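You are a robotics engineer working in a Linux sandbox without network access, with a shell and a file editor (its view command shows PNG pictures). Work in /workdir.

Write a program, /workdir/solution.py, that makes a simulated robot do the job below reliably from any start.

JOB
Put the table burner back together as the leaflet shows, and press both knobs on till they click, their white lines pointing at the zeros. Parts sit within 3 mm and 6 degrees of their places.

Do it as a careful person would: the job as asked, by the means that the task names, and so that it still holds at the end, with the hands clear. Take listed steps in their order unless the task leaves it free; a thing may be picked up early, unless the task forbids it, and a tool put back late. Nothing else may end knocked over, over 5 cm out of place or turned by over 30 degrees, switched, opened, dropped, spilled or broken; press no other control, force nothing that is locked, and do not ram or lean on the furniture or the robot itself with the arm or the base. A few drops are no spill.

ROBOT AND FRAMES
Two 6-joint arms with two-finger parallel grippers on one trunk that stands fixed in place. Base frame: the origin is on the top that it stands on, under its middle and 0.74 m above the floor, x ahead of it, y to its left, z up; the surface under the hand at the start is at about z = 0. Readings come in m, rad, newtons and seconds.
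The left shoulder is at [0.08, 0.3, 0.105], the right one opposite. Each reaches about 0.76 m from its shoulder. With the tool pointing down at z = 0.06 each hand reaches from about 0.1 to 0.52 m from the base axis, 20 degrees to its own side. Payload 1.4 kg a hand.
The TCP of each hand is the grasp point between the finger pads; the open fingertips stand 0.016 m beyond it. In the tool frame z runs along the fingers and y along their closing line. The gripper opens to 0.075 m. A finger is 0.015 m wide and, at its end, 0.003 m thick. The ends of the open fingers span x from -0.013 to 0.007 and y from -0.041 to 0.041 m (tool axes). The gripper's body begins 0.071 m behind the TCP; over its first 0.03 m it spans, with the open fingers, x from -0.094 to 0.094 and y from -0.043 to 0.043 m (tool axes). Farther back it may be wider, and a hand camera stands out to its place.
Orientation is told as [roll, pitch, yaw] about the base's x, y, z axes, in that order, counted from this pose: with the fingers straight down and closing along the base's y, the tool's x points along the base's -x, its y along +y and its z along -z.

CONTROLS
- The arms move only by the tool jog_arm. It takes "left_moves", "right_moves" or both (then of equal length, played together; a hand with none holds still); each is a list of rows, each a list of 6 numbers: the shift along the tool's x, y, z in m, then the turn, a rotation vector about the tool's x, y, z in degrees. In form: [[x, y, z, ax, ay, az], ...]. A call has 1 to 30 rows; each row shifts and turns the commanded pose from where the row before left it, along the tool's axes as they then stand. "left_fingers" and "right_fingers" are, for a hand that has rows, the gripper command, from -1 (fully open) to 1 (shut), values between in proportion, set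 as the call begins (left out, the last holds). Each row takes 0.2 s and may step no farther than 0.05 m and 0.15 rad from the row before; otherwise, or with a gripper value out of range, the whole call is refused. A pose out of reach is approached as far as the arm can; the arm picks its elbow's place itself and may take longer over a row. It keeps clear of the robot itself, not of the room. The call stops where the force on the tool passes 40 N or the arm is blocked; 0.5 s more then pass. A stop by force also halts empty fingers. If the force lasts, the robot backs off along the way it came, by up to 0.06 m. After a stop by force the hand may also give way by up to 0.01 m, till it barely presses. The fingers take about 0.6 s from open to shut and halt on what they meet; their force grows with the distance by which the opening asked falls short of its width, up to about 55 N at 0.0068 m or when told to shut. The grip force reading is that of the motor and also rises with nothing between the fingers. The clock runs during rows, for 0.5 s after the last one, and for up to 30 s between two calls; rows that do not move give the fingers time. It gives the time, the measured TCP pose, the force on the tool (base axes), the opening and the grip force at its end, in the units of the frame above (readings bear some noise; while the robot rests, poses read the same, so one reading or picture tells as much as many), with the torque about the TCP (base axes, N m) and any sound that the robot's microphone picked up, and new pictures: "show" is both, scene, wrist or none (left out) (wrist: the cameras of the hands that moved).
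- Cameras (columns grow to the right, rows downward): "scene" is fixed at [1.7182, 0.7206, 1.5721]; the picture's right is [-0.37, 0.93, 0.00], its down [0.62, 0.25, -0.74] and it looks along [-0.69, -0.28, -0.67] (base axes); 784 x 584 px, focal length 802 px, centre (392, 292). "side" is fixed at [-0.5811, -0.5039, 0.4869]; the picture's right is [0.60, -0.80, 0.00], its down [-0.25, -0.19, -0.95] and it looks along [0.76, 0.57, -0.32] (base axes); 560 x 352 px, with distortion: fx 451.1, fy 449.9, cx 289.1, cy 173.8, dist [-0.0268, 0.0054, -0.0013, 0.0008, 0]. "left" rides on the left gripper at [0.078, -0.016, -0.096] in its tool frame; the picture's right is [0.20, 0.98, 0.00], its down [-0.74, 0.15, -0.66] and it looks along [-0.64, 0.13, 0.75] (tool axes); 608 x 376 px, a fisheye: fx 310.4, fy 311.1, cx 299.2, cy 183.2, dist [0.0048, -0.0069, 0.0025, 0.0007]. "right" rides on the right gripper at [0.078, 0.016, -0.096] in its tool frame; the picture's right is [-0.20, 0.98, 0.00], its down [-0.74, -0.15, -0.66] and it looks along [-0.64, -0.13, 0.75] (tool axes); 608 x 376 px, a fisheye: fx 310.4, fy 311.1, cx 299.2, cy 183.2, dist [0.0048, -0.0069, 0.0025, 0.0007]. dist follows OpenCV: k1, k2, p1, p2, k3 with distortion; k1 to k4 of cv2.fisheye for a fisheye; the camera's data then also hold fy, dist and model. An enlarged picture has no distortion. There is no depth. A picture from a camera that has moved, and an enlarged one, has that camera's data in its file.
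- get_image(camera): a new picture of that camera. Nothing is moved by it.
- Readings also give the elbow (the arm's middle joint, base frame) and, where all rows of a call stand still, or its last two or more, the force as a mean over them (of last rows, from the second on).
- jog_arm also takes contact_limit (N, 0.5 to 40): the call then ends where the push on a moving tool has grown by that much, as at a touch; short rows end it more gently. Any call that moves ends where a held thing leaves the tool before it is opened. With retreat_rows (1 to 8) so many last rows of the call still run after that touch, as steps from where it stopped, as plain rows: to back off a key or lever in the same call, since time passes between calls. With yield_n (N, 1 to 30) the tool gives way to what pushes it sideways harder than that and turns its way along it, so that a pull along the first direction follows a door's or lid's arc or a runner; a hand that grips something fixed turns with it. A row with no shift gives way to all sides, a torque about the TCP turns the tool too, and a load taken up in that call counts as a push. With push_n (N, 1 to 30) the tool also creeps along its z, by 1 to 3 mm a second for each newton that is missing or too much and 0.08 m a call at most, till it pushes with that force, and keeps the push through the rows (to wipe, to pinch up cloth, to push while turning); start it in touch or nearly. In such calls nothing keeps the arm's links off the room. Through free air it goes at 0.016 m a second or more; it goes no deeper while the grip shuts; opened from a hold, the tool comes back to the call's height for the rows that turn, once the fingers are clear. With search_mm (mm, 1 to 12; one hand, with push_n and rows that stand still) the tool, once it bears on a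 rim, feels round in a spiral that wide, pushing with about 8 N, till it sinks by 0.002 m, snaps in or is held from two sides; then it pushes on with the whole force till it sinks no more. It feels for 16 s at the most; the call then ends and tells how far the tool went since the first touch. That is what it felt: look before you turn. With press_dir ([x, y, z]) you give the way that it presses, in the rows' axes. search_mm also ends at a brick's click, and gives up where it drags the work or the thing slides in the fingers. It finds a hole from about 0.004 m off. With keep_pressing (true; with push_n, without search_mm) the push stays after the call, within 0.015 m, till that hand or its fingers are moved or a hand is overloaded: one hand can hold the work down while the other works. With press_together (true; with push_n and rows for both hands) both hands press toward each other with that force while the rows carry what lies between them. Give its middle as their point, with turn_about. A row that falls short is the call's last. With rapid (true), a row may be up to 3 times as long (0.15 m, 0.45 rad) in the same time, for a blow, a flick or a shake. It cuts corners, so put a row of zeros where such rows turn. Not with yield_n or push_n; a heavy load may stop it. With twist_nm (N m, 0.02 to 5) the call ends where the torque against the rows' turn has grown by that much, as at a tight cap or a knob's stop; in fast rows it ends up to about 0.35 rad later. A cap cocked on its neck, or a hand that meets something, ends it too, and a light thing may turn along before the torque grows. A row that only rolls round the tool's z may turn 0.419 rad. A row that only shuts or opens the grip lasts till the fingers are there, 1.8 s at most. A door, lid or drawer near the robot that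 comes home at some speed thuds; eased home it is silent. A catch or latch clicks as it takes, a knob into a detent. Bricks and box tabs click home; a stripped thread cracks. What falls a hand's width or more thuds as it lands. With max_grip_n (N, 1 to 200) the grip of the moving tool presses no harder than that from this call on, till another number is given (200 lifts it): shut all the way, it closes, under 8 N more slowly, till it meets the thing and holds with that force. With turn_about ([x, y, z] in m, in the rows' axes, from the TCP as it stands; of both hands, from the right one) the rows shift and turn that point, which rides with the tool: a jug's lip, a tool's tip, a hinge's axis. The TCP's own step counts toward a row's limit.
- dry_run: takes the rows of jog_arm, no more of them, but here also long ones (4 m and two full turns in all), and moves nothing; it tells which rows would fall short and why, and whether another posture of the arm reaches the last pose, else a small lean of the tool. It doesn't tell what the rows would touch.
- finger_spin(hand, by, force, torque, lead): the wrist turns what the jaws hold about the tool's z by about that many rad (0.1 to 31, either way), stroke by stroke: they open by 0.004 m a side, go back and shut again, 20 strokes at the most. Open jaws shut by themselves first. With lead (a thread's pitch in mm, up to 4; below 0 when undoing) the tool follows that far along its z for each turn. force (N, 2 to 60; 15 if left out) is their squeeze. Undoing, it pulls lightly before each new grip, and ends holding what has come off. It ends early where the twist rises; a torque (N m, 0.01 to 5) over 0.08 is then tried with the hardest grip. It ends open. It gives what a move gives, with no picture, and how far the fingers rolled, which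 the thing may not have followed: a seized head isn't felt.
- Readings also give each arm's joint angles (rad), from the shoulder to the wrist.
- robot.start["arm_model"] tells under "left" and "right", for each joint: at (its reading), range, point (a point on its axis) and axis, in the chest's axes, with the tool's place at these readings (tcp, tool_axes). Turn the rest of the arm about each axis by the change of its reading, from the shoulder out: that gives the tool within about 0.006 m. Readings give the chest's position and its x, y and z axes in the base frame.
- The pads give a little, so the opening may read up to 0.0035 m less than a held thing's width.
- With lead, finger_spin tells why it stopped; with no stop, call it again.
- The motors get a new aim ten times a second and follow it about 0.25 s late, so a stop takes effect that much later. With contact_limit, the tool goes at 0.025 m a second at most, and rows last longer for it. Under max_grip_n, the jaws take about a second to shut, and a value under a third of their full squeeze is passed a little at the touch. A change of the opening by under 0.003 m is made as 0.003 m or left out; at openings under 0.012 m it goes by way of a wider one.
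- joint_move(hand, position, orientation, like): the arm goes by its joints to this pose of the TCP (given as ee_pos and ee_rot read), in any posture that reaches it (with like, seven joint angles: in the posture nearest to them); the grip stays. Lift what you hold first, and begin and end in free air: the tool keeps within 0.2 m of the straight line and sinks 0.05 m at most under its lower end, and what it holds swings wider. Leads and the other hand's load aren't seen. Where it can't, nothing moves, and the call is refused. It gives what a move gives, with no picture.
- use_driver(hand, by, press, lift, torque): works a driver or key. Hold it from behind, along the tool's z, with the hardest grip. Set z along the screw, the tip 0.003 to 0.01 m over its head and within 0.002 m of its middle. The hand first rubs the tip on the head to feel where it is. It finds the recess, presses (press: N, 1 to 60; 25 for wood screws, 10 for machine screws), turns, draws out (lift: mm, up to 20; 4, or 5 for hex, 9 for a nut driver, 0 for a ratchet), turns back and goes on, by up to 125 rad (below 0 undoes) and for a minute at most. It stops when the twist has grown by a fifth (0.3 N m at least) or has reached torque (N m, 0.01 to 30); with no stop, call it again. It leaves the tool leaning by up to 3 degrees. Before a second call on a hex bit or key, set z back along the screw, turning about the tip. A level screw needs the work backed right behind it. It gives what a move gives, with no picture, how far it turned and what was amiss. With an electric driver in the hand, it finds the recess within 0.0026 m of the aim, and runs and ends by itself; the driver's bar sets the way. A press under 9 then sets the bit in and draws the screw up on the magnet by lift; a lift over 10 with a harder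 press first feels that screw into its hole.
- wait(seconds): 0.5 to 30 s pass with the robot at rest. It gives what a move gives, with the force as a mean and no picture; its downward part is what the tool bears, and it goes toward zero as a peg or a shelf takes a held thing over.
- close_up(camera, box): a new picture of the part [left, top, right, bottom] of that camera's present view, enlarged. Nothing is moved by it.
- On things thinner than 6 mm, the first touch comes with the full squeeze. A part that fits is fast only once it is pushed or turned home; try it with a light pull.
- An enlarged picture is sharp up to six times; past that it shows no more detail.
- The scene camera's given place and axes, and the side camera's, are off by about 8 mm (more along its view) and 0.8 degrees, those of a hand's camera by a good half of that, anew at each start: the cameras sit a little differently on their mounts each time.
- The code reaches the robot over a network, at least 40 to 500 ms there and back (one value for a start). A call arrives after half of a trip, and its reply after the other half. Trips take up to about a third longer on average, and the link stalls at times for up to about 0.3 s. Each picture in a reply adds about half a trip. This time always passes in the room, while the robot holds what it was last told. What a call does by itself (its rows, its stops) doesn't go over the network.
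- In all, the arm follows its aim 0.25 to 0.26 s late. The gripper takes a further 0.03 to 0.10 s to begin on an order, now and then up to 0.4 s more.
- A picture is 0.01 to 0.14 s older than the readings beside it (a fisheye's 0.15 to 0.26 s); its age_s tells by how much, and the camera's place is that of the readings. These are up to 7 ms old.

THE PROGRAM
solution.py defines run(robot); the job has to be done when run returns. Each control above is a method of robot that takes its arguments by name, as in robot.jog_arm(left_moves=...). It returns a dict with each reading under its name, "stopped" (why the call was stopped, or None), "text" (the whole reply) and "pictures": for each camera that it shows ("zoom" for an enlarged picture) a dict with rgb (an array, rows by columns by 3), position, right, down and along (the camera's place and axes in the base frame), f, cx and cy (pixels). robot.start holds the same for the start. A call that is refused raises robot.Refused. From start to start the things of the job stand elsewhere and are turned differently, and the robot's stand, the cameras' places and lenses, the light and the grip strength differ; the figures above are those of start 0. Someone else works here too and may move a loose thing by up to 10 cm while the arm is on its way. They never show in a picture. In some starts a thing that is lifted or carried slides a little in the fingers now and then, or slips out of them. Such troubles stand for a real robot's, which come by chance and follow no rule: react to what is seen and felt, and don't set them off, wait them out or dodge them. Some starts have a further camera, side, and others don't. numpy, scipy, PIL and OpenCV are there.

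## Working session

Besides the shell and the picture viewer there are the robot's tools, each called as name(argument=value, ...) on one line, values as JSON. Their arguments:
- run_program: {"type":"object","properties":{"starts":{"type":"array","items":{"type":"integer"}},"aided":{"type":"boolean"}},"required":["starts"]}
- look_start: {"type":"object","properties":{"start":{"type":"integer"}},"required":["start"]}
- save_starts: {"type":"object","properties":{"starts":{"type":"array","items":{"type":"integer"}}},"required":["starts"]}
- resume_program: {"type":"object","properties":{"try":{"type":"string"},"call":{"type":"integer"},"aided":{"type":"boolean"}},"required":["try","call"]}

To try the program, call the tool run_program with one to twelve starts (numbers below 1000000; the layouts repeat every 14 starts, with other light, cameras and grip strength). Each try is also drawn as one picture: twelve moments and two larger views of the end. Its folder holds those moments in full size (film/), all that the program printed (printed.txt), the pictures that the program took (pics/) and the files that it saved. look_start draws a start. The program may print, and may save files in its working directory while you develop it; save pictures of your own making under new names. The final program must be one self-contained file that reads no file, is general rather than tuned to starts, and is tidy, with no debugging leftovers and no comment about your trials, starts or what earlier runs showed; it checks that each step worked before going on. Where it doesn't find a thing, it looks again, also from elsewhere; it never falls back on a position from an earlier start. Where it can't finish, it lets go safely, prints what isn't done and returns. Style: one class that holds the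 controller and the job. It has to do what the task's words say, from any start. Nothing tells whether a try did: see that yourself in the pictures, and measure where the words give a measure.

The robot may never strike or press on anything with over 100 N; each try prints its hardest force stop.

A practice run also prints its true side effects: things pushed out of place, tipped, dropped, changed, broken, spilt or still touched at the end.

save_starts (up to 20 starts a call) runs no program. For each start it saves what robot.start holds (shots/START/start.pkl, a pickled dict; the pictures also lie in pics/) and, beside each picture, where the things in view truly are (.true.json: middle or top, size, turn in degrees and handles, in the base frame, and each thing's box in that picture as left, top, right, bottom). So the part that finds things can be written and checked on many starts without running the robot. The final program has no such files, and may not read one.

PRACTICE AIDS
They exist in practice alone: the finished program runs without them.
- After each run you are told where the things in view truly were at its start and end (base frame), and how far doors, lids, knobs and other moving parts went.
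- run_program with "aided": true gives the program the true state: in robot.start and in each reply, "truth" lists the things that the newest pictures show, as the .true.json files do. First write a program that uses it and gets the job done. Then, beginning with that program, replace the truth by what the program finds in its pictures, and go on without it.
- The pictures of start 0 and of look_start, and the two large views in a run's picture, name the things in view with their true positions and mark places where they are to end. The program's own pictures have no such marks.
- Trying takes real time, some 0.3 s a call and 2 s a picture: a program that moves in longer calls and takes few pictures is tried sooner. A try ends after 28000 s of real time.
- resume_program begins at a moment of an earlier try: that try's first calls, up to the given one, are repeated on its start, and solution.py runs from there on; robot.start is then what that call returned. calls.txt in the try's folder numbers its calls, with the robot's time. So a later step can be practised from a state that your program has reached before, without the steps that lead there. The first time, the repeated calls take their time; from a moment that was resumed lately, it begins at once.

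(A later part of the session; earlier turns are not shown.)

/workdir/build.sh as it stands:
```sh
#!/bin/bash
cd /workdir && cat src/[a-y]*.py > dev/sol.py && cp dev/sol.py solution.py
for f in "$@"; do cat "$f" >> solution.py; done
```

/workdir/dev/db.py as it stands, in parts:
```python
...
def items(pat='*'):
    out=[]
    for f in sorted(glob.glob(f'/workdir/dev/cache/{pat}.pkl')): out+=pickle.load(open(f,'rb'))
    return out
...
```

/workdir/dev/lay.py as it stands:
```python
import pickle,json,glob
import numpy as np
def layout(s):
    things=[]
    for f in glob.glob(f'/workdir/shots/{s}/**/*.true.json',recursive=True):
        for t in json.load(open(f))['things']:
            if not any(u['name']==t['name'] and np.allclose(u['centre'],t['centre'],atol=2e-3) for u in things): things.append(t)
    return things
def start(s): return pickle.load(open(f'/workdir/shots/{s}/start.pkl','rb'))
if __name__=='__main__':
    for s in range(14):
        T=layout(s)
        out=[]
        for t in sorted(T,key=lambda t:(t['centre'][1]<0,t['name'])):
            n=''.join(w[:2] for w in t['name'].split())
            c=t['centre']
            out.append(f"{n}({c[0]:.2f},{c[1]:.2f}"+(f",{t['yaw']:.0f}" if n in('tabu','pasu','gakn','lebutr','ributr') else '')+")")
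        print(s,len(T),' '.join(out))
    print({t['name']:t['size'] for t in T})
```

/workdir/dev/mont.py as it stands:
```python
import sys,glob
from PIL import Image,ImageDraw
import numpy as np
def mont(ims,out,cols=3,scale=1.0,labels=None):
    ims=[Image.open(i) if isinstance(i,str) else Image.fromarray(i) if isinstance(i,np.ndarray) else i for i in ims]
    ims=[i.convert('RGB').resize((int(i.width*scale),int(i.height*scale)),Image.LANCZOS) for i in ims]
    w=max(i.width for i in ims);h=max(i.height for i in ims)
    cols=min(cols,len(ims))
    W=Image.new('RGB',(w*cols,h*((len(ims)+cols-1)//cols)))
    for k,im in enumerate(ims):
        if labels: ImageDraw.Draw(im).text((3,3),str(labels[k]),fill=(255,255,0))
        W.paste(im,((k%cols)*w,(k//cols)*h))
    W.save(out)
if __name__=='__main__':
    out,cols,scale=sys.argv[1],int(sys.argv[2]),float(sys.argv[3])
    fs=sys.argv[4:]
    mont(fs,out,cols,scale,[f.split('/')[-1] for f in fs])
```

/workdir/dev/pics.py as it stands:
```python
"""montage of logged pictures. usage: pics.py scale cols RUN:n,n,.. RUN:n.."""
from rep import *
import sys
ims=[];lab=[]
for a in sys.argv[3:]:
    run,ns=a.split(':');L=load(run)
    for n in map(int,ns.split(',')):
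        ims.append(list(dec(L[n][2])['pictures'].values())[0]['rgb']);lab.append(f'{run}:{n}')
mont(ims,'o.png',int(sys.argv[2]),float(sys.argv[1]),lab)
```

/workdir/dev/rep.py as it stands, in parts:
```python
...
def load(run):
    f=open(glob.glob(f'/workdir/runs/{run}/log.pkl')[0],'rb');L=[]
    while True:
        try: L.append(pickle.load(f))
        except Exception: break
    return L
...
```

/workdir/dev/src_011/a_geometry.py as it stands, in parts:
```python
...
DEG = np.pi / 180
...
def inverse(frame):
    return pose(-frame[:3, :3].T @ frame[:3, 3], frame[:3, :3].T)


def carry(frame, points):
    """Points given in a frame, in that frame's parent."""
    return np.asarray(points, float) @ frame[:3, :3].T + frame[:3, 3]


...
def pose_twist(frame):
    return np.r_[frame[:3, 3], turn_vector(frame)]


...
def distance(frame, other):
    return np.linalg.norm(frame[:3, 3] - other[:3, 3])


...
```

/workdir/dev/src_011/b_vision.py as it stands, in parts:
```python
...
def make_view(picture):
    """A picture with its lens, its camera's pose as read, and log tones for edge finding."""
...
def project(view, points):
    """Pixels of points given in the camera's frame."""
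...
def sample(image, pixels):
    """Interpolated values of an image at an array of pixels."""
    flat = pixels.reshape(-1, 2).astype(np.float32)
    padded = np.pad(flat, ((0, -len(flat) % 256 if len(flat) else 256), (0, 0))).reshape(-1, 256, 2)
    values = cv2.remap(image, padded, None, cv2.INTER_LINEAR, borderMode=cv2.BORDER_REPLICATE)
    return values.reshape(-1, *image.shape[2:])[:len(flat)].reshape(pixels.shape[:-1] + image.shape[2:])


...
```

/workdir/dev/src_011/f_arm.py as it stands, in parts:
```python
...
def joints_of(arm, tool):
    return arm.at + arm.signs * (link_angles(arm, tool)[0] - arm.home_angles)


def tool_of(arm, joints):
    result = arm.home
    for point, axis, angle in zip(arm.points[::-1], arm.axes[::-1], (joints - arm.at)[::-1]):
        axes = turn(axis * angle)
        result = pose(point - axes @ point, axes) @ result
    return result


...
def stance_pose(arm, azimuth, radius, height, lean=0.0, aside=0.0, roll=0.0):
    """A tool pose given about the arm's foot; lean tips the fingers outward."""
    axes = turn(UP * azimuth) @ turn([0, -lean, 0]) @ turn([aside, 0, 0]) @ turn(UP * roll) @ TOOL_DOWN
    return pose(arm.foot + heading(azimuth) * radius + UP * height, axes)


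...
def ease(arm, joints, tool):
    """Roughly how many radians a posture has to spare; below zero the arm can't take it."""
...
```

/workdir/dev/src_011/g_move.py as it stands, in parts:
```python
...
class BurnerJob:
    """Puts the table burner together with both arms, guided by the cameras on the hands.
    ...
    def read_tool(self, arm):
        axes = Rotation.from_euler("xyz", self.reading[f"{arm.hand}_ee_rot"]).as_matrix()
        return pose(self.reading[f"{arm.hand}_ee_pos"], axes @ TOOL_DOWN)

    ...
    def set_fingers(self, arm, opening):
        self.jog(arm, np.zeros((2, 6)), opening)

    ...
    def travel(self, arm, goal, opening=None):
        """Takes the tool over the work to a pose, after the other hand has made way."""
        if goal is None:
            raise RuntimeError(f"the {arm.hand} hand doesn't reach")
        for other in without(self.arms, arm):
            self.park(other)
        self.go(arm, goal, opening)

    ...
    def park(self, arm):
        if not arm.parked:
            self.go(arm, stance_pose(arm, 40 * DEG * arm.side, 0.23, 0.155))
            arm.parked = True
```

```bash
cd /workdir/dev; awk '$1>=368 && $1<=425' tr/011_1.txt | cut -c1-290; awk '$1>=446' tr/011_1.txt | cut -c1-250
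```

```text
368     jog 1  [356.7 156.8 112.6] F [-0.9, 0.6, -1.8] op 0.0213 0.1  
369     jog 18  [237.9 447.9 156.5] F [1.2, 0.6, 1.2] op 0.0213 0.1  
370     jog 2  [234.8 446.7 155.3] F [1.7, 2.0, 1.9] op 0.0213 0.1  
371     jog 20  [136.4 -247.5 95.0] F [1.0, -0.3, 1.3] op 0.0486 0.0  
372     jog 3  [136.1 -247.5 96.0] F [-0.1, -0.6, -0.5] op 0.0486 0.0  ["right hand out of reach, approached as far as the arm can: row 2 (row 2: the arm would meet the robot's body; short by 0.01 m and 0.0 rad)"]
373     jog 1  [135.6 -247.0 96.6] F [0.1, -0.7, 0.1] op 0.0486 0.1  
374     jog 2  [135.4 -248.0 97.9] F [1.6, 0.2, 0.1] op 0.0486 0.0  
375     jog 3  [135.4 -247.8 97.9] F [0.4, 0.0, -0.1] op 0.0486 0.0  ["right hand out of reach, approached as far as the arm can: row 2 (row 2: the arm would meet the robot's body; short by 0.01 m and 0.0 rad)"]
376     jog 2  [135.3 -247.9 97.9] F [0.1, -0.2, 1.3] op 0.0486 0.0  
377     jog 3  [135.3 -247.9 97.8] F [-0.6, 0.4, 0.2] op 0.0486 0.0  ["right hand out of reach, approached as far as the arm can: row 2 (row 2: the arm would meet the robot's body; short by 0.01 m and 0.0 rad)"]
377 PRINT Setback: the right hand was held up on its way.
377 PLAN knob right cost 3.6 w34  [ 32  92  28   1 -11  97] [ 70 443  80   6  -9 124] t 646.3
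378     jog 28  [137.2 -250.2 96.5] F [1.0, -0.1, 0.7] op 0.0486 0.1  
379     jog 3  [139.3 -250.3 96.3] F [-0.6, 1.4, 0.5] op 0.0486 0.0  ["right hand out of reach, approached as far as the arm can: row 2 (row 2: the arm would meet the robot's body; short by 0.009 m and 0.0 rad)"]
380     jog 1  [139.8 -250.6 96.1] F [0.4, 0.8, 1.5] op 0.0486 0.2  
381     jog 2  [139.6 -250.8 96.0] F [0.4, 0.5, -0.1] op 0.0486 0.0  
382     jog 3  [139.6 -250.8 96.0] F [0.6, 0.1, 0.0] op 0.0486 0.1  ["right hand out of reach, approached as far as the arm can: row 2 (row 2: the arm would meet the robot's body; short by 0.01 m and 0.0 rad)"]
383     jog 1  [139.6 -250.9 96.6] F [-0.5, -0.1, -0.6] op 0.0486 0.1  
384     jog 2  [138.6 -250.9 97.5] F [1.0, -0.4, -0.4] op 0.0486 0.1  
385     jog 3  [138.6 -250.9 97.5] F [0.9, -0.2, -0.7] op 0.0486 0.1  ["right hand out of reach, approached as far as the arm can: row 2 (row 2: the arm would meet the robot's body; short by 0.01 m and 0.0 rad)"]
385 PRINT Setback: the right hand was held up on its way.
385 PLAN knob right cost 4.7 w34  [ 35  91  27   1 -12 -87] [ 71 440  79   7 -10 -56] t 660.9
386     jog 28  [137.0 -246.1 95.0] F [0.0, 2.0, 0.9] op 0.0486 0.1  ["right hand out of reach, approached as far as the arm can: row 28 (row 28: the arm would meet the robot's body; short by 0.004 m and 0.035 rad)"]
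387     jog 1  [137.2 -246.0 96.3] F [-0.1, -0.5, -0.8] op 0.0486 0.1  
388     jog 2  [136.8 -246.1 97.0] F [1.2, 0.6, 0.5] op 0.0486 0.0  
389     jog 3  [136.8 -246.1 97.0] F [0.8, -0.6, -0.4] op 0.0486 0.1  ["right hand out of reach, approached as far as the arm can: row 2 (row 2: the arm would meet the robot's body; short by 0.01 m and 0.0 rad)"]
390     jog 2  [136.8 -246.1 97.0] F [0.8, 0.0, -0.3] op 0.0486 0.1  
391     jog 3  [136.8 -246.1 97.0] F [-0.3, 0.6, 0.8] op 0.0486 0.0  ["right hand out of reach, approached as far as the arm can: row 1 (row 1: the arm would meet the robot's body; short by 0.003 m and 0.017 rad)"]
391 PRINT Setback: the right hand was held up on its way.
391 PLAN knob right cost 5.6 w34  [ 32  92  28   1 -11  97] [ 70 443  80   6  -9 124] t 673.2
392     jog 28  [137.6 -251.4 97.9] F [0.9, 0.3, 0.8] op 0.0486 0.1  
393     jog 3  [138.9 -250.7 97.0] F [1.0, 0.8, 2.5] op 0.0486 0.0  ["right hand out of reach, approached as far as the arm can: row 2 (row 2: the arm would meet the robot's body; short by 0.01 m and 0.0 rad)"]
394     jog 2  [138.9 -250.8 97.0] F [2.7, 1.2, 1.3] op 0.0486 0.0  
395     jog 3  [138.8 -250.8 96.9] F [0.8, 0.3, 1.7] op 0.0486 0.0  ["right hand out of reach, approached as far as the arm can: row 2 (row 2: the arm would meet the robot's body; short by 0.011 m and 0.0 rad)"]
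396     jog 2  [138.8 -250.8 96.9] F [0.4, 0.4, 0.7] op 0.0486 0.1  
397     jog 3  [138.8 -250.8 96.9] F [0.7, 1.3, 1.4] op 0.0486 0.0  ["right hand out of reach, approached as far as the arm can: row 2 (row 2: the arm would meet the robot's body; short by 0.01 m and 0.0 rad)"]
397 PRINT Setback: the right hand was held up on its way.
397 PLAN knob right cost 6.7 w34  [ 35  91  27   0  -6 -86] [ 71 440  79   3  -5 -57] t 685.8
398     jog 28  [138.9 -247.2 95.7] F [-0.1, 2.3, 0.4] op 0.0486 0.2  ["right hand out of reach, approached as far as the arm can: row 28 (row 28: the arm would meet the robot's body; short by 0.004 m and 0.035 rad)"]
399     jog 1  [138.5 -246.8 96.6] F [-0.3, -0.1, -1.2] op 0.0486 0.0  
400     jog 2  [136.6 -246.6 97.0] F [0.8, 0.2, 0.5] op 0.0486 0.1  
401     jog 3  [136.6 -246.6 97.0] F [-0.1, 1.0, 0.1] op 0.0486 0.1  ["right hand out of reach, approached as far as the arm can: row 2 (row 2: the arm would meet the robot's body; short by 0.011 m and 0.0 rad)"]
402     jog 2  [136.6 -246.6 97.0] F [-0.6, 0.5, -0.8] op 0.0486 0.1  
403     jog 3  [136.6 -246.6 97.0] F [0.2, 0.2, 1.6] op 0.0486 0.1  ["right hand out of reach, approached as far as the arm can: row 2 (row 2: the arm would meet the robot's body; short by 0.011 m and 0.0 rad)"]
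403 PRINT Setback: the right hand was held up on its way.
403 PLAN knob right cost 7.1 w34 relay [ 29  93  27  -3  17 100] [ 80 227  26  11  13  48] t 705.2
404     jog 28  [143.3 -255.2 98.0] F [0.0, 0.9, -0.3] op 0.0486 0.0  ["right hand out of reach, approached as far as the arm can: row 28 (row 28: the arm would meet the robot's body; short by 0.003 m and 0.017 rad)"]
405     jog 2  [143.0 -254.8 96.8] F [0.8, -0.2, 0.3] op 0.0486 0.1  
406     jog 3  [142.9 -254.8 96.7] F [0.1, -0.6, 1.1] op 0.0486 0.0  ["right hand out of reach, approached as far as the arm can: row 2 (row 2: the arm would meet the robot's body; short by 0.01 m and 0.0 rad)"]
407     jog 2  [142.9 -254.8 96.7] F [0.4, -0.9, 0.8] op 0.0486 0.0  
408     jog 3  [142.8 -254.8 96.8] F [1.7, -0.5, 1.1] op 0.0486 0.1  ["right hand out of reach, approached as far as the arm can: row 2 (row 2: the arm would meet the robot's body; short by 0.01 m and 0.0 rad)"]
408 PRINT Setback: the right hand was held up on its way.
408 PLAN knob right cost 8.3 w34  [ 32  92  28   1 -11  97] [ 70 443  80   6  -9 124] t 723.5
409     jog 6  [138.8 -250.0 95.7] F [1.4, 0.3, 0.8] op 0.0486 0.1  
410     jog 3  [138.5 -250.4 95.9] F [1.5, 2.0, 1.8] op 0.0486 0.1  ["right hand out of reach, approached as far as the arm can: row 2 (row 2: the arm would meet the robot's body; short by 0.01 m and 0.0 rad)"]
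411     jog 1  [138.7 -250.5 96.1] F [0.8, 1.4, -0.9] op 0.0486 0.1  
412     jog 2  [138.5 -250.4 96.9] F [0.3, -0.2, -1.0] op 0.0486 0.0  
413     jog 3  [138.5 -250.4 96.9] F [0.4, -0.1, -1.3] op 0.0486 0.0  ["right hand out of reach, approached as far as the arm can: row 2 (row 2: the arm would meet the robot's body; short by 0.01 m and 0.0 rad)"]
414     jog 2  [138.5 -250.4 97.0] F [0.0, -0.8, -1.2] op 0.0486 0.1  
415     jog 3  [138.4 -250.4 97.0] F [1.1, -0.6, -0.8] op 0.0486 0.1  ["right hand out of reach, approached as far as the arm can: row 2 (row 2: the arm would meet the robot's body; short by 0.01 m and 0.0 rad)"]
415 PRINT Setback: the right hand was held up on its way.
415 PLAN knob right cost 8.7 w34  [ 35  91  27   1 -12 -87] [ 71 440  79   7 -10 -56] t 738.8
416     jog 28  [135.8 -246.5 98.8] F [-1.1, 0.5, -0.4] op 0.0486 0.2  
417     jog 3  [135.9 -246.7 98.7] F [0.0, 1.3, -1.0] op 0.0486 0.1  ["right hand out of reach, approached as far as the arm can: row 2 (row 2: the arm would meet the robot's body; short by 0.011 m and 0.0 rad)"]
418     jog 2  [135.9 -246.7 98.7] F [0.1, 0.3, 1.0] op 0.0486 0.0  ["right hand out of reach, approached as far as the arm can: row 1 (row 1: the arm would meet the robot's body; short by 0.003 m and 0.0 rad)"]
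419     jog 2  [136.0 -246.3 98.2] F [-0.7, 0.3, 0.7] op 0.0486 0.0  
420     jog 3  [136.0 -246.3 98.2] F [-0.9, -0.1, 1.5] op 0.0486 0.1  ["right hand out of reach, approached as far as the arm can: row 2 (row 2: the arm would meet the robot's body; short by 0.009 m and 0.0 rad)"]
420 PRINT Setback: the right hand was held up on its way.
420 PLAN knob right cost 9.4 w34 relay [ 32  92  28  -3  22 -83] [  81  231   27   15   16 -134] t 756.8
421     jog 7  [135.9 -246.4 98.1] F [0.2, 0.8, 0.3] op 0.0486 0.0  ["right hand out of reach, approached as far as the arm can: row 1 (row 1: the arm would meet the robot's body; short by 0.005 m and 0.07 rad)"]
422     jog 7  [135.9 -246.4 98.1] F [0.9, 0.1, -0.5] op 0.0486 0.1  ["right hand out of reach, approached as far as the arm can: row 1 (row 1: the arm would meet the robot's body; short by 0.005 m and 0.07 rad)"]
423     jog 7  [135.9 -246.4 98.1] F [-1.1, 0.6, -0.3] op 0.0486 0.0  ["right hand out of reach, approached as far as the arm can: row 1 (row 1: the arm would meet the robot's body; short by 0.005 m and 0.07 rad)"]
423 PRINT Setback: the right hand was held up on its way.
423 PLAN knob right cost 9.9 w34 relay [ 29  93  27  -3  17 100] [ 80 227  26  11  13  48] t 767.0
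424     jog 29  [144.1 -254.7 95.3] F [-0.5, 1.1, 0.4] op 0.0486 0.1  ["right hand out of reach, approached as far as the arm can: row 29 (row 29: the arm would meet the robot's body; short by 0.005 m and 0.035 rad)"]
425     jog 1  [144.4 -254.5 95.3] F [0.4, -0.6, -1.5] op 0.0486 0.1  
446     jog 2  [142.0 -254.7 96.7] F [-0.8, 0.5, -0.1] op 0.0486 0.0  
447     jog 3  [142.0 -254.7 96.7] F [0.3, 0.8, -0.3] op 0.0486 0.0  ["right hand out of reach, approached as far as the arm can: row 2 (row 2: the arm would meet the robot's body; short by 0.009 m and 0.0 rad)"]
447 PRINT Setback: the right hand was held up on its way.
447 PLAN knob left cost 12.6 w34  [-82 549  26  30  17  27] [-53 233  78  15  31  62] t 846.8
448     jog 30  [242.9 -386.1 139.9] F [2.3, -0.9, 0.1] op 0.0486 0.1  
449     jog 8  [237.4 -447.0 152.5] F [-1.4, 2.0, -2.3] op 0.0486 0.1  
450     jog 2  [235.9 -448.3 154.1] F [-0.5, 0.3, -0.6] op 0.0486 0.1  
451     jog 30  [317.1 -108.3 142.4] F [-2.7, 4.7, -2.2] op 0.0493 0.2  
452     jog 13  [143.4 -233.7 140.2] F [1.1, 6.2, -2.5] op 0.0493 0.0  ['left hand out of reach, approached as far as the arm can: row 13 (row 13: the arm would meet the other arm; short by 0.009 m and 0.017 rad)', 'the left forearm leant on somethin
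453     jog 4  [143.8 -245.2 136.2] F [3.2, 1.3, 4.9] op 0.0493 0.0  ['left hand out of reach, approached as far as the arm can: row 2 (row 2: the arm would meet the other arm; short by 0.012 m and 0.0 rad)', 'the left forearm leant on something, up 
454     jog 4  [143.8 -245.5 136.0] F [3.5, 3.2, 4.2] op 0.0493 0.0  ['left hand out of reach, approached as far as the arm can: row 1 (row 1: the arm would meet the other arm; short by 0.013 m and 0.017 rad)', 'the left forearm leant on something, u
454 PRINT Setback: the left hand was held up on its way.
454 PLAN knob right cost 13.1 w34  [ 33  92  28   2 -22  97] [ 70 442  80  13 -18 125] t 876.8
455     jog 30  [418.1 238.4 150.0] F [-0.2, 0.4, 1.3] op 0.0493 0.0  ['the left forearm leant on something, up to 21 N: ']
456     jog 13  [238.3 448.8 164.6] F [1.1, 0.7, 0.9] op 0.0493 0.0  
457     jog 2  [234.3 446.6 156.0] F [0.9, 0.7, 1.4] op 0.0493 0.0  
458     jog 30  [183.1 -265.1 105.9] F [1.3, 0.8, 0.1] op 0.0486 0.1  
459     jog 10  [141.2 -249.6 98.3] F [-0.6, -0.8, -1.8] op 0.0486 0.1  ["right hand out of reach, approached as far as the arm can: row 10 (row 10: the arm would meet the robot's body; short by 0.005 m and 0.052 rad)"]
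460     jog 2  [141.2 -249.6 98.3] F [-0.5, -1.6, -0.4] op 0.0486 0.1  ["right hand out of reach, approached as far as the arm can: row 1 (row 1: the arm would meet the robot's body; short by 0.003 m and 0.035 rad)"]
461     jog 2  [141.2 -249.6 98.4] F [0.6, -1.1, 0.0] op 0.0486 0.3  ["right hand out of reach, approached as far as the arm can: row 1 (row 1: the arm would meet the robot's body; short by 0.004 m and 0.035 rad)"]
461 PRINT Setback: the right hand was held up on its way.
462     jog 30  [243.1 -386.4 142.8] F [-1.3, 1.7, -1.5] op 0.0486 0.0  
463     jog 8  [235.5 -448.0 155.7] F [-1.8, 1.4, -1.5] op 0.0486 0.0  
464     jog 2  [235.6 -447.6 154.9] F [0.3, 0.8, 0.3] op 0.0486 0.0  
464 PRINT Not done: knob not fitted.
```

```bash
cd /workdir/dev; awk '$1>=405 && $1<=480' tr/011_10.txt | cut -c1-260
```

```text
405     jog 2  [310.2 -30.9 86.9] F [1.2, 1.3, 0.6] op 0.0178 0.1  
406     jog 5  [307.3 -33.9 125.1] F [-1.3, -0.7, -1.6] op 0.0178 0.1  
407    burner 0.69/341 d[-0.9 0.1 0.2]
407   sits pan support True 0.65 [-1.0 0.5 -0.7 0.1 -0.0 -0.0]
407 PLAN knob left cost 1.1 w12  [ 49 207  30   0   0 -25] [-27 226  79   0   0  14] t 724.0
408     jog 2  [306.4 -34.5 141.3] F [-1.5, -1.4, -1.7] op 0.0178 0.0  
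409     jog 30  [333.3 -346.5 144.7] F [1.6, 0.8, 1.2] op 0.0178 0.0  
410     jog 16  [237.4 -448.1 155.5] F [1.1, -0.4, 0.9] op 0.0178 0.0  
411     jog 2  [236.2 -447.2 155.4] F [0.7, -0.5, -0.1] op 0.0178 0.1  
412     jog 5  [196.5 455.7 96.5] F [1.2, 2.7, 1.3] op 0.0267 0.2  
413     jog 3  [196.4 455.1 86.7] F [0.0, 0.9, 1.5] op 0.0267 0.1  
414   aim 0.60 [0.4 0.2 -1.1] z 0.7
415     jog 4  [196.8 454.9 53.7] F [-0.1, 0.2, 1.5] op 0.0267 0.1  
416   aim 0.60 [-1.9 0.0 2.6] z 3.3
417     jog 1  [197.1 456.3 49.0] F [-0.9, -0.1, 0.3] op 0.0267 0.0  
418     jog 4 {'contact_limit': 9} [197.2 455.0 28.8] F [-1.2, 0.8, -0.7] op 0.0267 0.1  
419     jog 2  [197.1 454.9 28.6] F [0.8, 0.4, 0.5] op 0.0113 49.6  
419   picked opening 0.0113
420     jog 8  [196.8 454.8 119.3] F [0.4, -0.7, -1.5] op 0.0113 50.2  
421     jog 20  [260.7 196.3 120.7] F [0.1, 0.1, -0.4] op 0.0113 50.0  
422     jog 3  [261.9 197.3 112.4] F [-0.2, 0.2, -0.3] op 0.0113 50.0  
423 load LOST 0.68
423 PRINT Setback: the knob can't be made out in the hand.
424     jog 20  [202.6 458.2 105.4] F [1.9, 0.6, 1.0] op 0.0113 49.6  
425     jog 3  [200.7 455.1 97.0] F [1.3, 1.5, 0.8] op 0.0113 50.1  
427     jog 5  [201.1 456.4 46.9] F [-0.8, 0.3, 0.6] op 0.0113 50.4  
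428     jog 5 {'contact_limit': 9} [201.4 456.0 28.7] F [0.2, -0.1, 1.2] op 0.0113 49.2 stopped in row 5 (left hand): the force on the tool changed by as much as was asked; the commanded pose now li 
429     jog 1 {'contact_limit': 9} [201.2 456.2 28.7] F [0.8, 0.5, 2.9] op 0.0113 50.5 stopped in row 1 (left hand): the force on the tool changed by as much as was asked; the commanded pose now li 
430     jog 2  [201.3 456.5 28.5] F [1.9, 0.6, 0.8] op 0.0214 0.1  
431     jog 4  [201.0 456.3 54.3] F [-1.3, -0.2, -1.4] op 0.0214 0.1  
431 PLAN knob left cost 0.8 w12  [ 48 210  29   0   0 -53] [-57 305  79   0   0  44] t 777.6
432     jog 4  [200.5 457.1 96.5] F [0.3, -0.1, -1.4] op 0.0214 0.0  
433     jog 3  [201.1 455.9 96.0] F [1.0, 0.9, 0.6] op 0.0274 0.0  
434     jog 3  [200.6 455.1 86.1] F [2.1, 0.5, 0.5] op 0.0274 0.1  
435   aim 0.58 [0.4 0.1 -0.9] z 0.9
436     jog 4  [201.0 455.9 54.7] F [1.1, 0.7, 0.1] op 0.0274 0.1  
437   aim 0.59 [-1.1 -0.2 2.5] z 3.3
438     jog 1  [201.1 456.8 49.5] F [0.4, 0.5, 0.7] op 0.0274 0.0  
439     jog 5 {'contact_limit': 9} [200.7 456.5 27.9] F [2.3, 1.1, 3.3] op 0.0274 0.1  
440     jog 2  [200.1 456.2 27.9] F [1.1, 0.8, 5.3] op 0.0115 50.0  
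440   picked opening 0.0115
441     jog 11  [199.9 457.1 150.3] F [-0.8, -2.8, -0.7] op 0.0115 50.0  
442     jog 28  [226.2 45.4 150.7] F [-1.7, 2.4, -1.4] op 0.0115 50.0  
443     jog 6  [227.1 44.1 112.7] F [0.4, -0.4, 0.3] op 0.0115 50.1  
444   off [2.1 -0.2 34.5 0.5 -0.2 0.4] load 0.68/100 d[0.5 -0.0 -0.9 0.1 -0.4 -0.6] burner 0.66/124 d[-0.5 1.0 -0.2]
445     jog 3  [228.5 46.3 95.3] F [0.3, -0.3, 0.1] op 0.0115 49.8  
446     jog 2  [228.4 44.9 94.1] F [-1.1, 0.9, -0.5] op 0.0115 50.2  
447     jog 2  [227.6 45.5 94.2] F [0.4, -0.6, -1.2] op 0.0115 50.0  
448   off [-0.7 0.5 16.3 -1.0 0.1 0.2] load 0.70/99 d[-0.3 0.1 0.0 0.1 0.9 -0.1] burner 0.67/90 d[0.7 -0.4 0.2]
449     jog 1  [226.5 44.8 91.7] F [0.1, 0.0, -0.3] op 0.0115 50.0  
450     jog 1 {'contact_limit': 9} [227.2 45.2 88.5] F [1.1, -2.0, -0.6] op 0.0115 49.8  
451     jog 10 {'push_n': 30, 'press_dir': [0.01172789117269726, -0.004315010838571407, 0.9999219155764638]} [225.8 46.8 72.8] F [5.4, -2.7, 31.1] op 0.0115 49.7  ['heard: snap']
452     jog 8 {'push_n': 2, 'press_dir': [0.01172789117269726, -0.004315010838571407, 0.9999219155764638]} [227.4 45.0 77.0] F [-0.3, 2.3, 4.0] op 0.0115 50.1  
453     jog 2  [227.3 44.4 76.8] F [-0.7, 0.9, 4.4] op 0.0214 0.1  
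454     jog 4  [228.0 45.0 101.3] F [-0.8, 0.6, 0.1] op 0.0216 0.1  
455    burner 0.69/91 d[0.2 0.1 -0.0]
455   sits knob True 0.61 [-0.2 0.3 -0.7 -1.0 0.0 -0.2]
455 PLAN knob left cost 3.8 w34  [ -79  515   27    4   10 -110] [-27 230  80   3 -11 104] t 818.6
456     jog 1  [227.3 45.9 110.1] F [0.1, 0.1, -1.1] op 0.0216 0.0  
457     jog 26  [161.5 -204.3 113.0] F [-0.1, 6.0, -3.4] op 0.0484 0.1  
458     jog 5  [159.1 -205.0 101.3] F [0.2, -1.5, 1.2] op 0.0484 0.1  ['left hand out of reach, approached as far as the arm can: row 3 (row 3: the arm would meet the other arm; short by 0.011 m and 0.035 rad)']
459     jog 2  [159.1 -205.0 101.2] F [0.0, -1.5, 0.3] op 0.0484 0.1  ['left hand out of reach, approached as far as the arm can: row 1 (row 1: the arm would meet the other arm; short by 0.003 m and 0.017 rad)']
460     jog 2  [159.1 -205.0 101.2] F [-0.8, -1.8, 0.3] op 0.0484 0.1  ['left hand out of reach, approached as far as the arm can: row 1 (row 1: the arm would meet the other arm; short by 0.003 m and 0.017 rad)']
460 PRINT Setback: the left hand was held up on its way.
460 PLAN knob left cost 5.7 w34  [ -79  515   27    4   10 -110] [-27 230  80   3 -11 104] t 829.9
461     jog 2  [159.1 -205.0 101.2] F [0.8, -1.8, 0.3] op 0.0484 0.1  ['left hand out of reach, approached as far as the arm can: row 1 (row 1: the arm would meet the other arm; short by 0.003 m and 0.017 rad)']
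462     jog 2  [159.1 -205.0 101.2] F [1.4, -1.6, 0.8] op 0.0484 0.2  ['left hand out of reach, approached as far as the arm can: row 1 (row 1: the arm would meet the other arm; short by 0.003 m and 0.017 rad)']
463     jog 2  [159.1 -205.5 101.7] F [-0.6, 2.4, -0.4] op 0.0484 0.1  
464     jog 3  [159.1 -205.5 101.7] F [-0.3, 2.6, -0.8] op 0.0484 0.1  ['left hand out of reach, approached as far as the arm can: row 1 (row 1: the arm would meet the other arm; short by 0.004 m and 0.035 rad)']
464 PRINT Setback: the left hand was held up on its way.
464 PLAN knob right cost 4.3 w34 relay [ 45 135  26   0   0 -54] [ 80 277  26   0   0   1] t 834.2
465     jog 4  [158.0 -203.7 145.7] F [0.7, -6.4, 2.6] op 0.0484 0.1  
466     jog 30  [400.2 263.9 143.2] F [0.9, -0.3, -0.7] op 0.0484 0.0  
467     jog 12  [237.9 447.1 153.4] F [1.3, 1.8, 1.5] op 0.0484 0.1  
468     jog 2  [236.7 447.2 153.6] F [1.7, 0.7, 0.7] op 0.0484 0.2  
469     jog 23  [157.2 -203.4 95.0] F [0.7, 0.2, 1.6] op 0.0489 0.1  
470     jog 3  [154.7 -205.4 87.6] F [-0.7, 0.4, 0.4] op 0.0489 0.0  
471   aim 0.69 [0.7 -0.6 -2.0] z -1.9
472     jog 4  [155.8 -203.8 49.3] F [0.7, -0.6, 0.8] op 0.0489 0.0  
473   aim 0.64 [-0.8 0.4 1.1] z -0.8
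474     jog 1  [155.6 -202.8 44.3] F [-0.9, -1.4, 0.2] op 0.0489 0.1  
475     jog 4 {'contact_limit': 9} [155.2 -203.2 25.6] F [0.6, -1.0, 0.7] op 0.0489 0.0  
476     jog 2  [155.2 -202.9 24.9] F [0.1, 0.4, 0.2] op 0.0332 49.7  
476   picked opening 0.0332
477     jog 7  [154.7 -203.4 105.7] F [0.3, 0.4, -1.2] op 0.033 49.4  
478     jog 20  [109.4 -26.1 105.5] F [-0.3, -2.6, -1.4] op 0.033 49.1  
479     jog 3  [108.0 -27.9 97.4] F [-0.8, -1.0, -0.4] op 0.033 49.4  
```

```bash
cd /workdir/dev; awk '$1>=329 && $1<=352' tr/011_11.txt | cut -c1-200; awk '$1>=370 && $1<=390' tr/011_11.txt | cut -c1-200; python - <<'EOF'
from rep import *
L=load('011_start1')
for n in (452,453,455): print([l for l in L[n][2]['text'].split('\n') if 'leant' in l or 'left_elbow' in l or 'left_joint' in l])
EOF
python pics.py 0.8 2 011_start10:423,444 011_start12:403 011_start11:335; grep -n "leant" tr/*.txt | cut -c1-60
```

```text
329     jog 2  [235.7 447.0 155.5] F [-1.2, 0.5, 0.6] op 0.0178 0.0  
330     jog 30  [190.2 -265.6 100.7] F [1.7, 0.1, 0.5] op 0.0486 0.0  
331     jog 8  [155.7 -246.7 95.9] F [0.5, -0.1, 0.2] op 0.0486 0.1  
332     jog 3  [154.5 -247.2 86.3] F [-0.6, 0.0, 0.1] op 0.0486 0.0  
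333   aim 0.73 [-0.1 0.8 -1.6] z -0.6
334     jog 4  [152.3 -243.9 69.1] F [0.4, 1.0, 1.3] op 0.0486 0.1  ["right hand out of reach, approached as far as the arm can: row 2 (row 2: the arm would meet the robot's body; short by 0.006 m and
335   aim 0.64 [-0.5 1.0 -0.2] z -0.8
336     jog 1  [152.2 -244.3 68.4] F [0.2, 0.6, 0.6] op 0.0486 0.0  ["right hand out of reach, approached as far as the arm can: row 1 (row 1: the arm would meet the robot's body; short by 0.024 m and
337     jog 9 {'contact_limit': 9} [152.2 -244.3 68.4] F [0.3, 0.9, -0.9] op 0.0486 0.0  ["right hand out of reach, approached as far as the arm can: row 1 (row 1: the arm would meet the robot's body;
338     jog 2  [152.2 -244.3 68.4] F [1.0, -0.3, 0.3] op 0.0486 0.0  ["right hand out of reach, approached as far as the arm can: row 1 (row 1: the arm would meet the robot's body; short by 0.009 m an
338 PRINT Setback: the fingers met something over the knob.
338 PLAN knob left cost 4.4 w34  [  6 181  33   5 -10 120] [ -32  286   80    5   10 -119] t 489.6
339     jog 3  [152.2 -243.1 94.8] F [1.4, -0.8, -2.2] op 0.0486 0.2  
340     jog 30  [246.3 -386.0 137.8] F [-2.3, 1.1, -1.6] op 0.0486 0.1  
341     jog 8  [237.2 -447.7 155.9] F [3.0, -1.8, 1.2] op 0.0486 0.1  
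342     jog 2  [236.4 -448.1 155.0] F [0.2, -0.2, -0.6] op 0.0486 0.1  
343     jog 19  [239.6 320.3 95.9] F [0.3, 0.2, 0.0] op 0.0486 0.1  
344     jog 3  [240.1 318.3 87.1] F [0.7, -0.1, 0.1] op 0.0486 0.0  
345 PRINT Setback: the knob needs another grip.
345 PLAN knob left cost 1.4 w12  [  6 175  30   0   0  31] [-32 282  79   0   0 -29] t 506.1
346     jog 1  [240.4 318.2 95.8] F [0.0, 0.0, -1.0] op 0.0486 0.0  
347     jog 15  [233.3 317.7 97.4] F [-0.6, 0.2, -0.4] op 0.0269 0.0  
348     jog 3  [233.1 318.1 85.6] F [-0.5, -0.5, -0.1] op 0.0269 0.1  
349   aim 0.69 [-0.1 0.1 -0.1] z 2.9
350     jog 4  [234.0 318.2 56.3] F [0.2, 0.4, 1.1] op 0.0269 0.1  
351   aim 0.67 [-0.5 0.0 1.0] z 3.9
352     jog 1  [234.1 317.9 48.9] F [0.0, 0.9, 1.3] op 0.0269 0.1  
370     jog 19  [235.6 448.1 155.6] F [0.5, -0.6, -1.4] op 0.021 0.1  
371     jog 2  [236.1 447.2 155.4] F [1.6, 0.9, 0.7] op 0.021 0.1  
372     jog 20  [149.5 -240.0 96.9] F [-0.7, 1.6, -0.9] op 0.0486 0.1  
373     jog 3  [148.9 -240.5 87.2] F [-0.3, 1.9, 0.5] op 0.0486 0.1  
374   aim 0.71 [-0.0 0.7 -1.4] z -0.5
375     jog 4  [149.4 -240.1 70.6] F [0.5, 0.8, 1.3] op 0.0486 0.1  ["right hand out of reach, approached as far as the arm can: row 2 (row 2: the arm would meet the robot's body; short by 0.007 m and
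376   aim 0.62 [-0.1 -0.8 0.5] z 0.0
377     jog 1  [149.2 -240.4 70.1] F [0.1, 0.3, 0.4] op 0.0486 0.1  ["right hand out of reach, approached as far as the arm can: row 1 (row 1: the arm would meet the robot's body; short by 0.025 m and
378     jog 9 {'contact_limit': 9} [149.4 -239.8 69.5] F [-0.5, 0.0, 0.3] op 0.0486 0.1  ["right hand out of reach, approached as far as the arm can: row 1 (row 1: the arm would meet the robot's body;
379     jog 2  [149.4 -239.8 69.5] F [-0.3, -0.2, 0.3] op 0.0486 0.1  ["right hand out of reach, approached as far as the arm can: row 1 (row 1: the arm would meet the robot's body; short by 0.009 m a
379 PRINT Setback: the fingers met something over the knob.
379 PLAN knob left cost 5.8 w34  [-81 539  26  25   7  15] [-64 250  79   1 -26 -87] t 560.4
380     jog 3  [149.4 -239.5 95.2] F [0.5, -0.5, 1.3] op 0.0486 0.0  
381     jog 20  [236.5 -447.9 154.2] F [-2.0, 0.8, -1.7] op 0.0486 0.1  
382     jog 2  [236.9 -448.4 155.1] F [2.4, -2.0, 0.4] op 0.0486 0.1  
383     jog 30  [324.3 -96.4 141.2] F [-2.9, 3.6, -1.7] op 0.049 0.1  
384     jog 13  [147.0 -231.5 140.2] F [-0.2, -0.7, 0.1] op 0.049 0.0  
385     jog 7  [145.4 -233.3 85.2] F [-0.3, 1.3, 0.0] op 0.049 0.1  
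386   aim 0.73 [0.5 -0.4 -0.8] z 0.0
387     jog 4  [145.7 -234.2 52.8] F [-0.4, -0.3, -0.5] op 0.049 0.1  
388   aim 0.72 [-0.1 0.9 1.5] z 1.5
389     jog 1  [146.5 -233.4 46.0] F [1.1, -6.9, 1.0] op 0.049 0.0  
390     jog 4 {'contact_limit': 9} [146.3 -233.2 27.0] F [0.0, -0.5, -0.1] op 0.049 0.1  
['left_joint angles: [1.428, 0.812, 0.0, 0.667, 1.164, 1.843, 0.475]', 'left_elbow: [0.0901, 0.0912, 0.287]', 'the left forearm leant on something, up to 13 N']
['left_joint angles: [1.429, 0.782, 0.0, 0.757, 1.047, 1.841, 0.473]', 'left_elbow: [0.0892, 0.0961, 0.2921]', 'the left forearm leant on something, up to 26 N']
['left_joint angles: [0.187, 0.374, 0.0, 1.278, 1.314, 1.698, 0.194]', 'left_elbow: [0.1739, 0.2779, 0.3509]', 'the left forearm leant on something, up to 21 N']
tr/011_1.txt:495:452     jog 13  [143.4 -233.7 140.2] F [1.1
tr/011_1.txt:496:453     jog 4  [143.8 -245.2 136.2] F [3.2,
tr/011_1.txt:497:454     jog 4  [143.8 -245.5 136.0] F [3.5,
tr/011_1.txt:500:455     jog 30  [418.1 238.4 150.0] F [-0.2
```

View /workdir/dev/o.png

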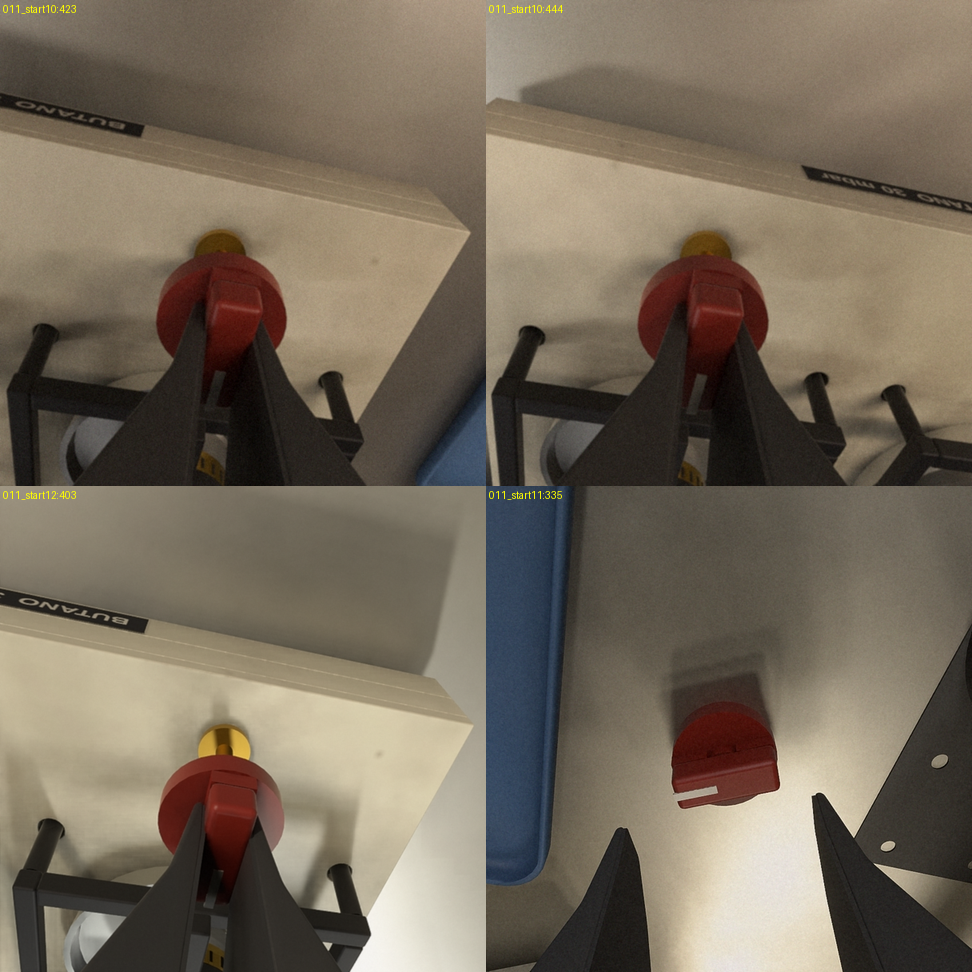

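```bash
cd /workdir/dev; python - <<'EOF'
from rep import *
import lay
ims=[]
for n in (0,1,2,3,5,7):
    s=lay.start(n)
    for cam in ('scene','side'):
        if cam not in s['pictures']: continue
        p=s['pictures'][cam];v=make_view(p);v.camera=v.read
        # picture laid on plane y=0
        X,Z=np.meshgrid(np.arange(-.1,.25,.002),np.arange(.8,-.05,-.002))
        P=np.dstack([X,0*X,Z]);im=np.ascontiguousarray(sample(v.rgb,project(v,carry(inverse(v.camera),P))))
        for x in (0,.05,.1): im[::4,int((x+.1)/.002)]=(255,255,0)
        for z in (0,.1,.2,.3,.4,.5): im[int((.8-z)/.002),::4]=(255,255,0)
        ims.append(im)
mont(ims[:7],'o.png',7,1)
EOF
```

```text
(no output)
```

View /workdir/dev/o.png

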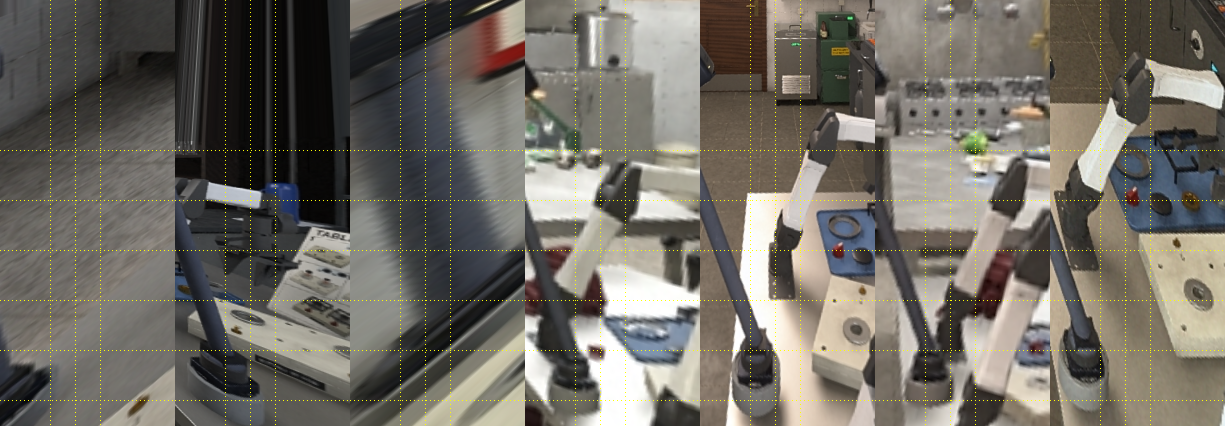

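```bash
cd /workdir/dev; ls ../runs/011_start1/film | head -20; python - <<'EOF'
from rep import *
L=load('011_start11')
for n in (384,385,390): print([l for l in L[n][2]['text'].split('\n') if 'leant' in l or '_elbow' in l or '_joint' in l])
L=load('011_start10')
for n in (458,): print([l for l in L[n][2]['text'].split('\n') if 'leant' in l or '_elbow' in l or '_joint' in l])
F=sorted(glob.glob('../runs/011_start1/film/*'))
mont(F[-4:],'o.png',2,.8)
EOF
```

```text
00_0s.png
01_35s.png
02_75s.png
03_108s.png
04_160s.png
05_224s.png
06_281s.png
07_387s.png
08_547s.png
09_680s.png
10_797s.png
11_918s.png
['left_joint angles: [1.405, 0.799, 0.0, 0.672, 1.121, 1.698, 0.23]', 'left_elbow: [0.0951, 0.0938, 0.289]', 'right_joint angles: [-0.689, 0.019, 0.0, 1.679, 1.408, 1.569, 0.042]', 'right_elbow: [0.0791, -0.316, 0.3692]']
['left_joint angles: [1.408, 0.908, 0.0, 0.668, 1.121, 1.698, 0.23]', 'left_elbow: [0.097, 0.0751, 0.2679]', 'right_joint angles: [-0.689, 0.019, 0.0, 1.679, 1.408, 1.569, 0.042]', 'right_elbow: [0.0791, -0.316, 0.3692]']
['left_joint angles: [1.412, 0.871, 0.0, 0.969, 0.857, 1.716, 0.267]', 'left_elbow: [0.0951, 0.081, 0.2751]', 'right_joint angles: [-0.689, 0.019, 0.0, 1.679, 1.408, 1.569, 0.042]', 'right_elbow: [0.0791, -0.316, 0.3692]']
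['left_joint angles: [1.52, 0.885, 0.0, 0.684, 1.382, 1.738, -1.754]', 'left_elbow: [0.0711, 0.076, 0.2719]', 'right_joint angles: [-0.698, 0.024, 0.0, 1.672, 1.417, 1.588, 0.079]', 'right_elbow: [0.0801, -0.3172, 0.3691]']
```

View /workdir/dev/o.png

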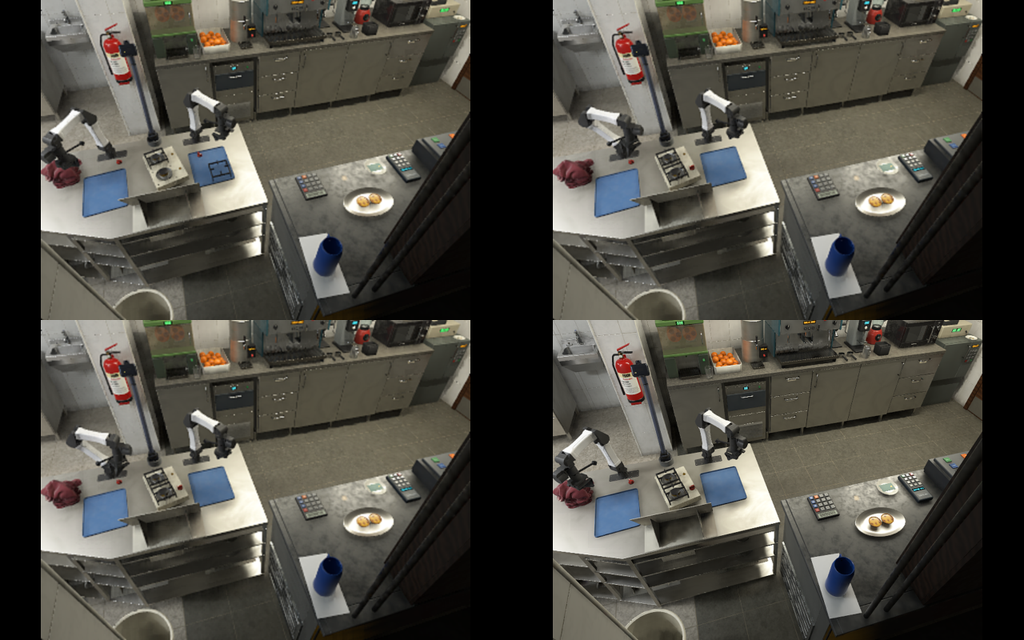

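```bash
cd /workdir; cat > dev/w_dry.py <<'EOF'


import pickle as _pickle
def run(robot):
    job=BurnerJob(robot);out=[];rng=np.random.default_rng(int(abs(robot.start['left_ee_pos'][2])*1e4))
    for a in job.arms: job.park(a)
    for arm in job.arms[::-1]:
        s=arm.side
        job.travel(arm,stance_pose(arm,-30*DEG*s,.22,.17),.04)
        for k in range(700 if s<0 else 300):
            if k%100==0: op=[.027,.049,.073][k//100%3];job.set_fingers(arm,op)
            far=k%5==4
            while True:
                if far: st=np.array([-s*rng.uniform(65,92)*DEG,rng.uniform(.25,.58),rng.uniform(.022,.14),rng.uniform(-5,40)*DEG,rng.uniform(-20,20)*DEG,rng.uniform(-118,118)*DEG])
                else: st=np.array([-s*rng.uniform(-60,70)*DEG,rng.uniform(.08,.17),rng.choice([.027,rng.uniform(.02,.12)]),rng.uniform(-50,10)*DEG,rng.uniform(-25,25)*DEG,rng.uniform(-125,125)*DEG])
                T=stance_pose(arm,*st);q=joints_of(arm,T)
                if np.min(np.minimum(q-arm.limits[:,0],arm.limits[:,1]-q))>.02 and distance(tool_of(arm,q),T)<.001 and ease(arm,q,T)>-.25: break
            here=job.read_tool(arm)
            if far: way=[stance_pose(arm,st[0],.3,.15,0,st[4],st[5]),T]
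            else: way=[stance_pose(arm,st[0],.24,.08,min(0,st[3]/2),st[4],st[5]),stance_pose(arm,st[0],.2,*st[2:]),T]
            rows=[(pose_twist(inverse(a)@b)/[1,1,1,DEG,DEG,DEG]).tolist() for a,b in zip([here]+way,way)]
            try: r=robot.dry_run(**{arm.hand+'_moves':rows})['text']
            except robot.Refused as e: r='REFUSED '+str(e)
            out.append((arm.hand,far,op,st,r))
    _pickle.dump((out,{k:v for k,v in robot.start.items() if k!='pictures'}),open('dry.pkl','wb'))
    for o in out[:4]: print(o[-1][:300])
EOF
./build.sh dev/w_dry.py
```

```text
(no output)
```

run_program(starts=[1], aided=true)

```text
start 1: the program ran to its end; ended at 340 s after 1020 calls; force stops 0; side effects: none; picture: runs/012_start1/film.png
truly, at the start (base frame, m): table burner middle [0.309, 0.059, 0.033], turned -165.0 degrees; drip ring middle [0.269, 0.406, 0.011], turned -88.0 degrees; large burner body middle [0.466, 0.287, 0.022], turned -88.0 degrees; large flame crown middle [0.41, -0.247, 0.012], turned -86.0 degrees; large burner cap middle [0.298, 0.28, 0.011], turned -88.0 degrees; pan support middle [0.426, 0.408, 0.031], turned -88.0 degrees; drip ring middle [0.313, -0.382, 0.011], turned -86.0 degrees; small burner body middle [0.494, -0.24, 0.022], turned -86.0 degrees; small flame crown middle [0.381, 0.284, 0.012], turned -88.0 degrees; small burner cap middle [0.327, -0.253, 0.011], turned -86.0 degrees; pan support middle [0.469, -0.365, 0.031], turned -86.0 degrees; gas knob middle [0.231, 0.3, 0.016], turned -53.0 degrees; gas knob middle [0.144, -0.249, 0.012], turned 127.0 degrees; right burner tray middle [0.391, -0.324, 0.007], turned -86.0 degrees; left burner tray middle [0.353, 0.357, 0.007], turned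 -88.0 degrees; burner leaflet middle [0.645, 0.05, 0.133], turned -90.0 degrees
truly, at the end (base frame, m): table burner middle [0.309, 0.059, 0.033], turned -165.0 degrees; drip ring middle [0.269, 0.406, 0.011], turned -88.0 degrees; large burner body middle [0.466, 0.287, 0.022], turned -88.0 degrees; large flame crown middle [0.41, -0.247, 0.012], turned -86.0 degrees; large burner cap middle [0.298, 0.28, 0.011], turned -88.0 degrees; pan support middle [0.426, 0.408, 0.031], turned -88.0 degrees; drip ring middle [0.313, -0.382, 0.011], turned -86.0 degrees; small burner body middle [0.494, -0.24, 0.022], turned -86.0 degrees; small flame crown middle [0.381, 0.284, 0.012], turned -88.0 degrees; small burner cap middle [0.327, -0.253, 0.011], turned -86.0 degrees; pan support middle [0.469, -0.365, 0.031], turned -86.0 degrees; gas knob middle [0.231, 0.3, 0.016], turned -53.0 degrees; gas knob middle [0.144, -0.249, 0.012], turned 127.0 degrees; red staff t-shirt middle [0.188, -0.587, 0.044], its own corners (two of the hem, then the upper outer ends) [[0.179, -0.493, 0.005], [0.207, -0.597, 0.002], [0.058, -0.506, 0.012], [0.247, -0.517, 0.001]], the middle of its top edge [0.155, -0.698, 0.005], 12% lying open; right burner tray middle [0.391, -0.324, 0.007], turned -86.0 degrees; left burner tray middle [0.353, 0.357, 0.007], turned -88.0 degrees
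every row is in reach
every row is in reach
right hand would fall short: row 2 (row 2: joint 4 at its end (1 is at the shoulder); short by 0.019 m and 0.14 rad; another posture of the arm reaches the last pose)
every row is in reach
```

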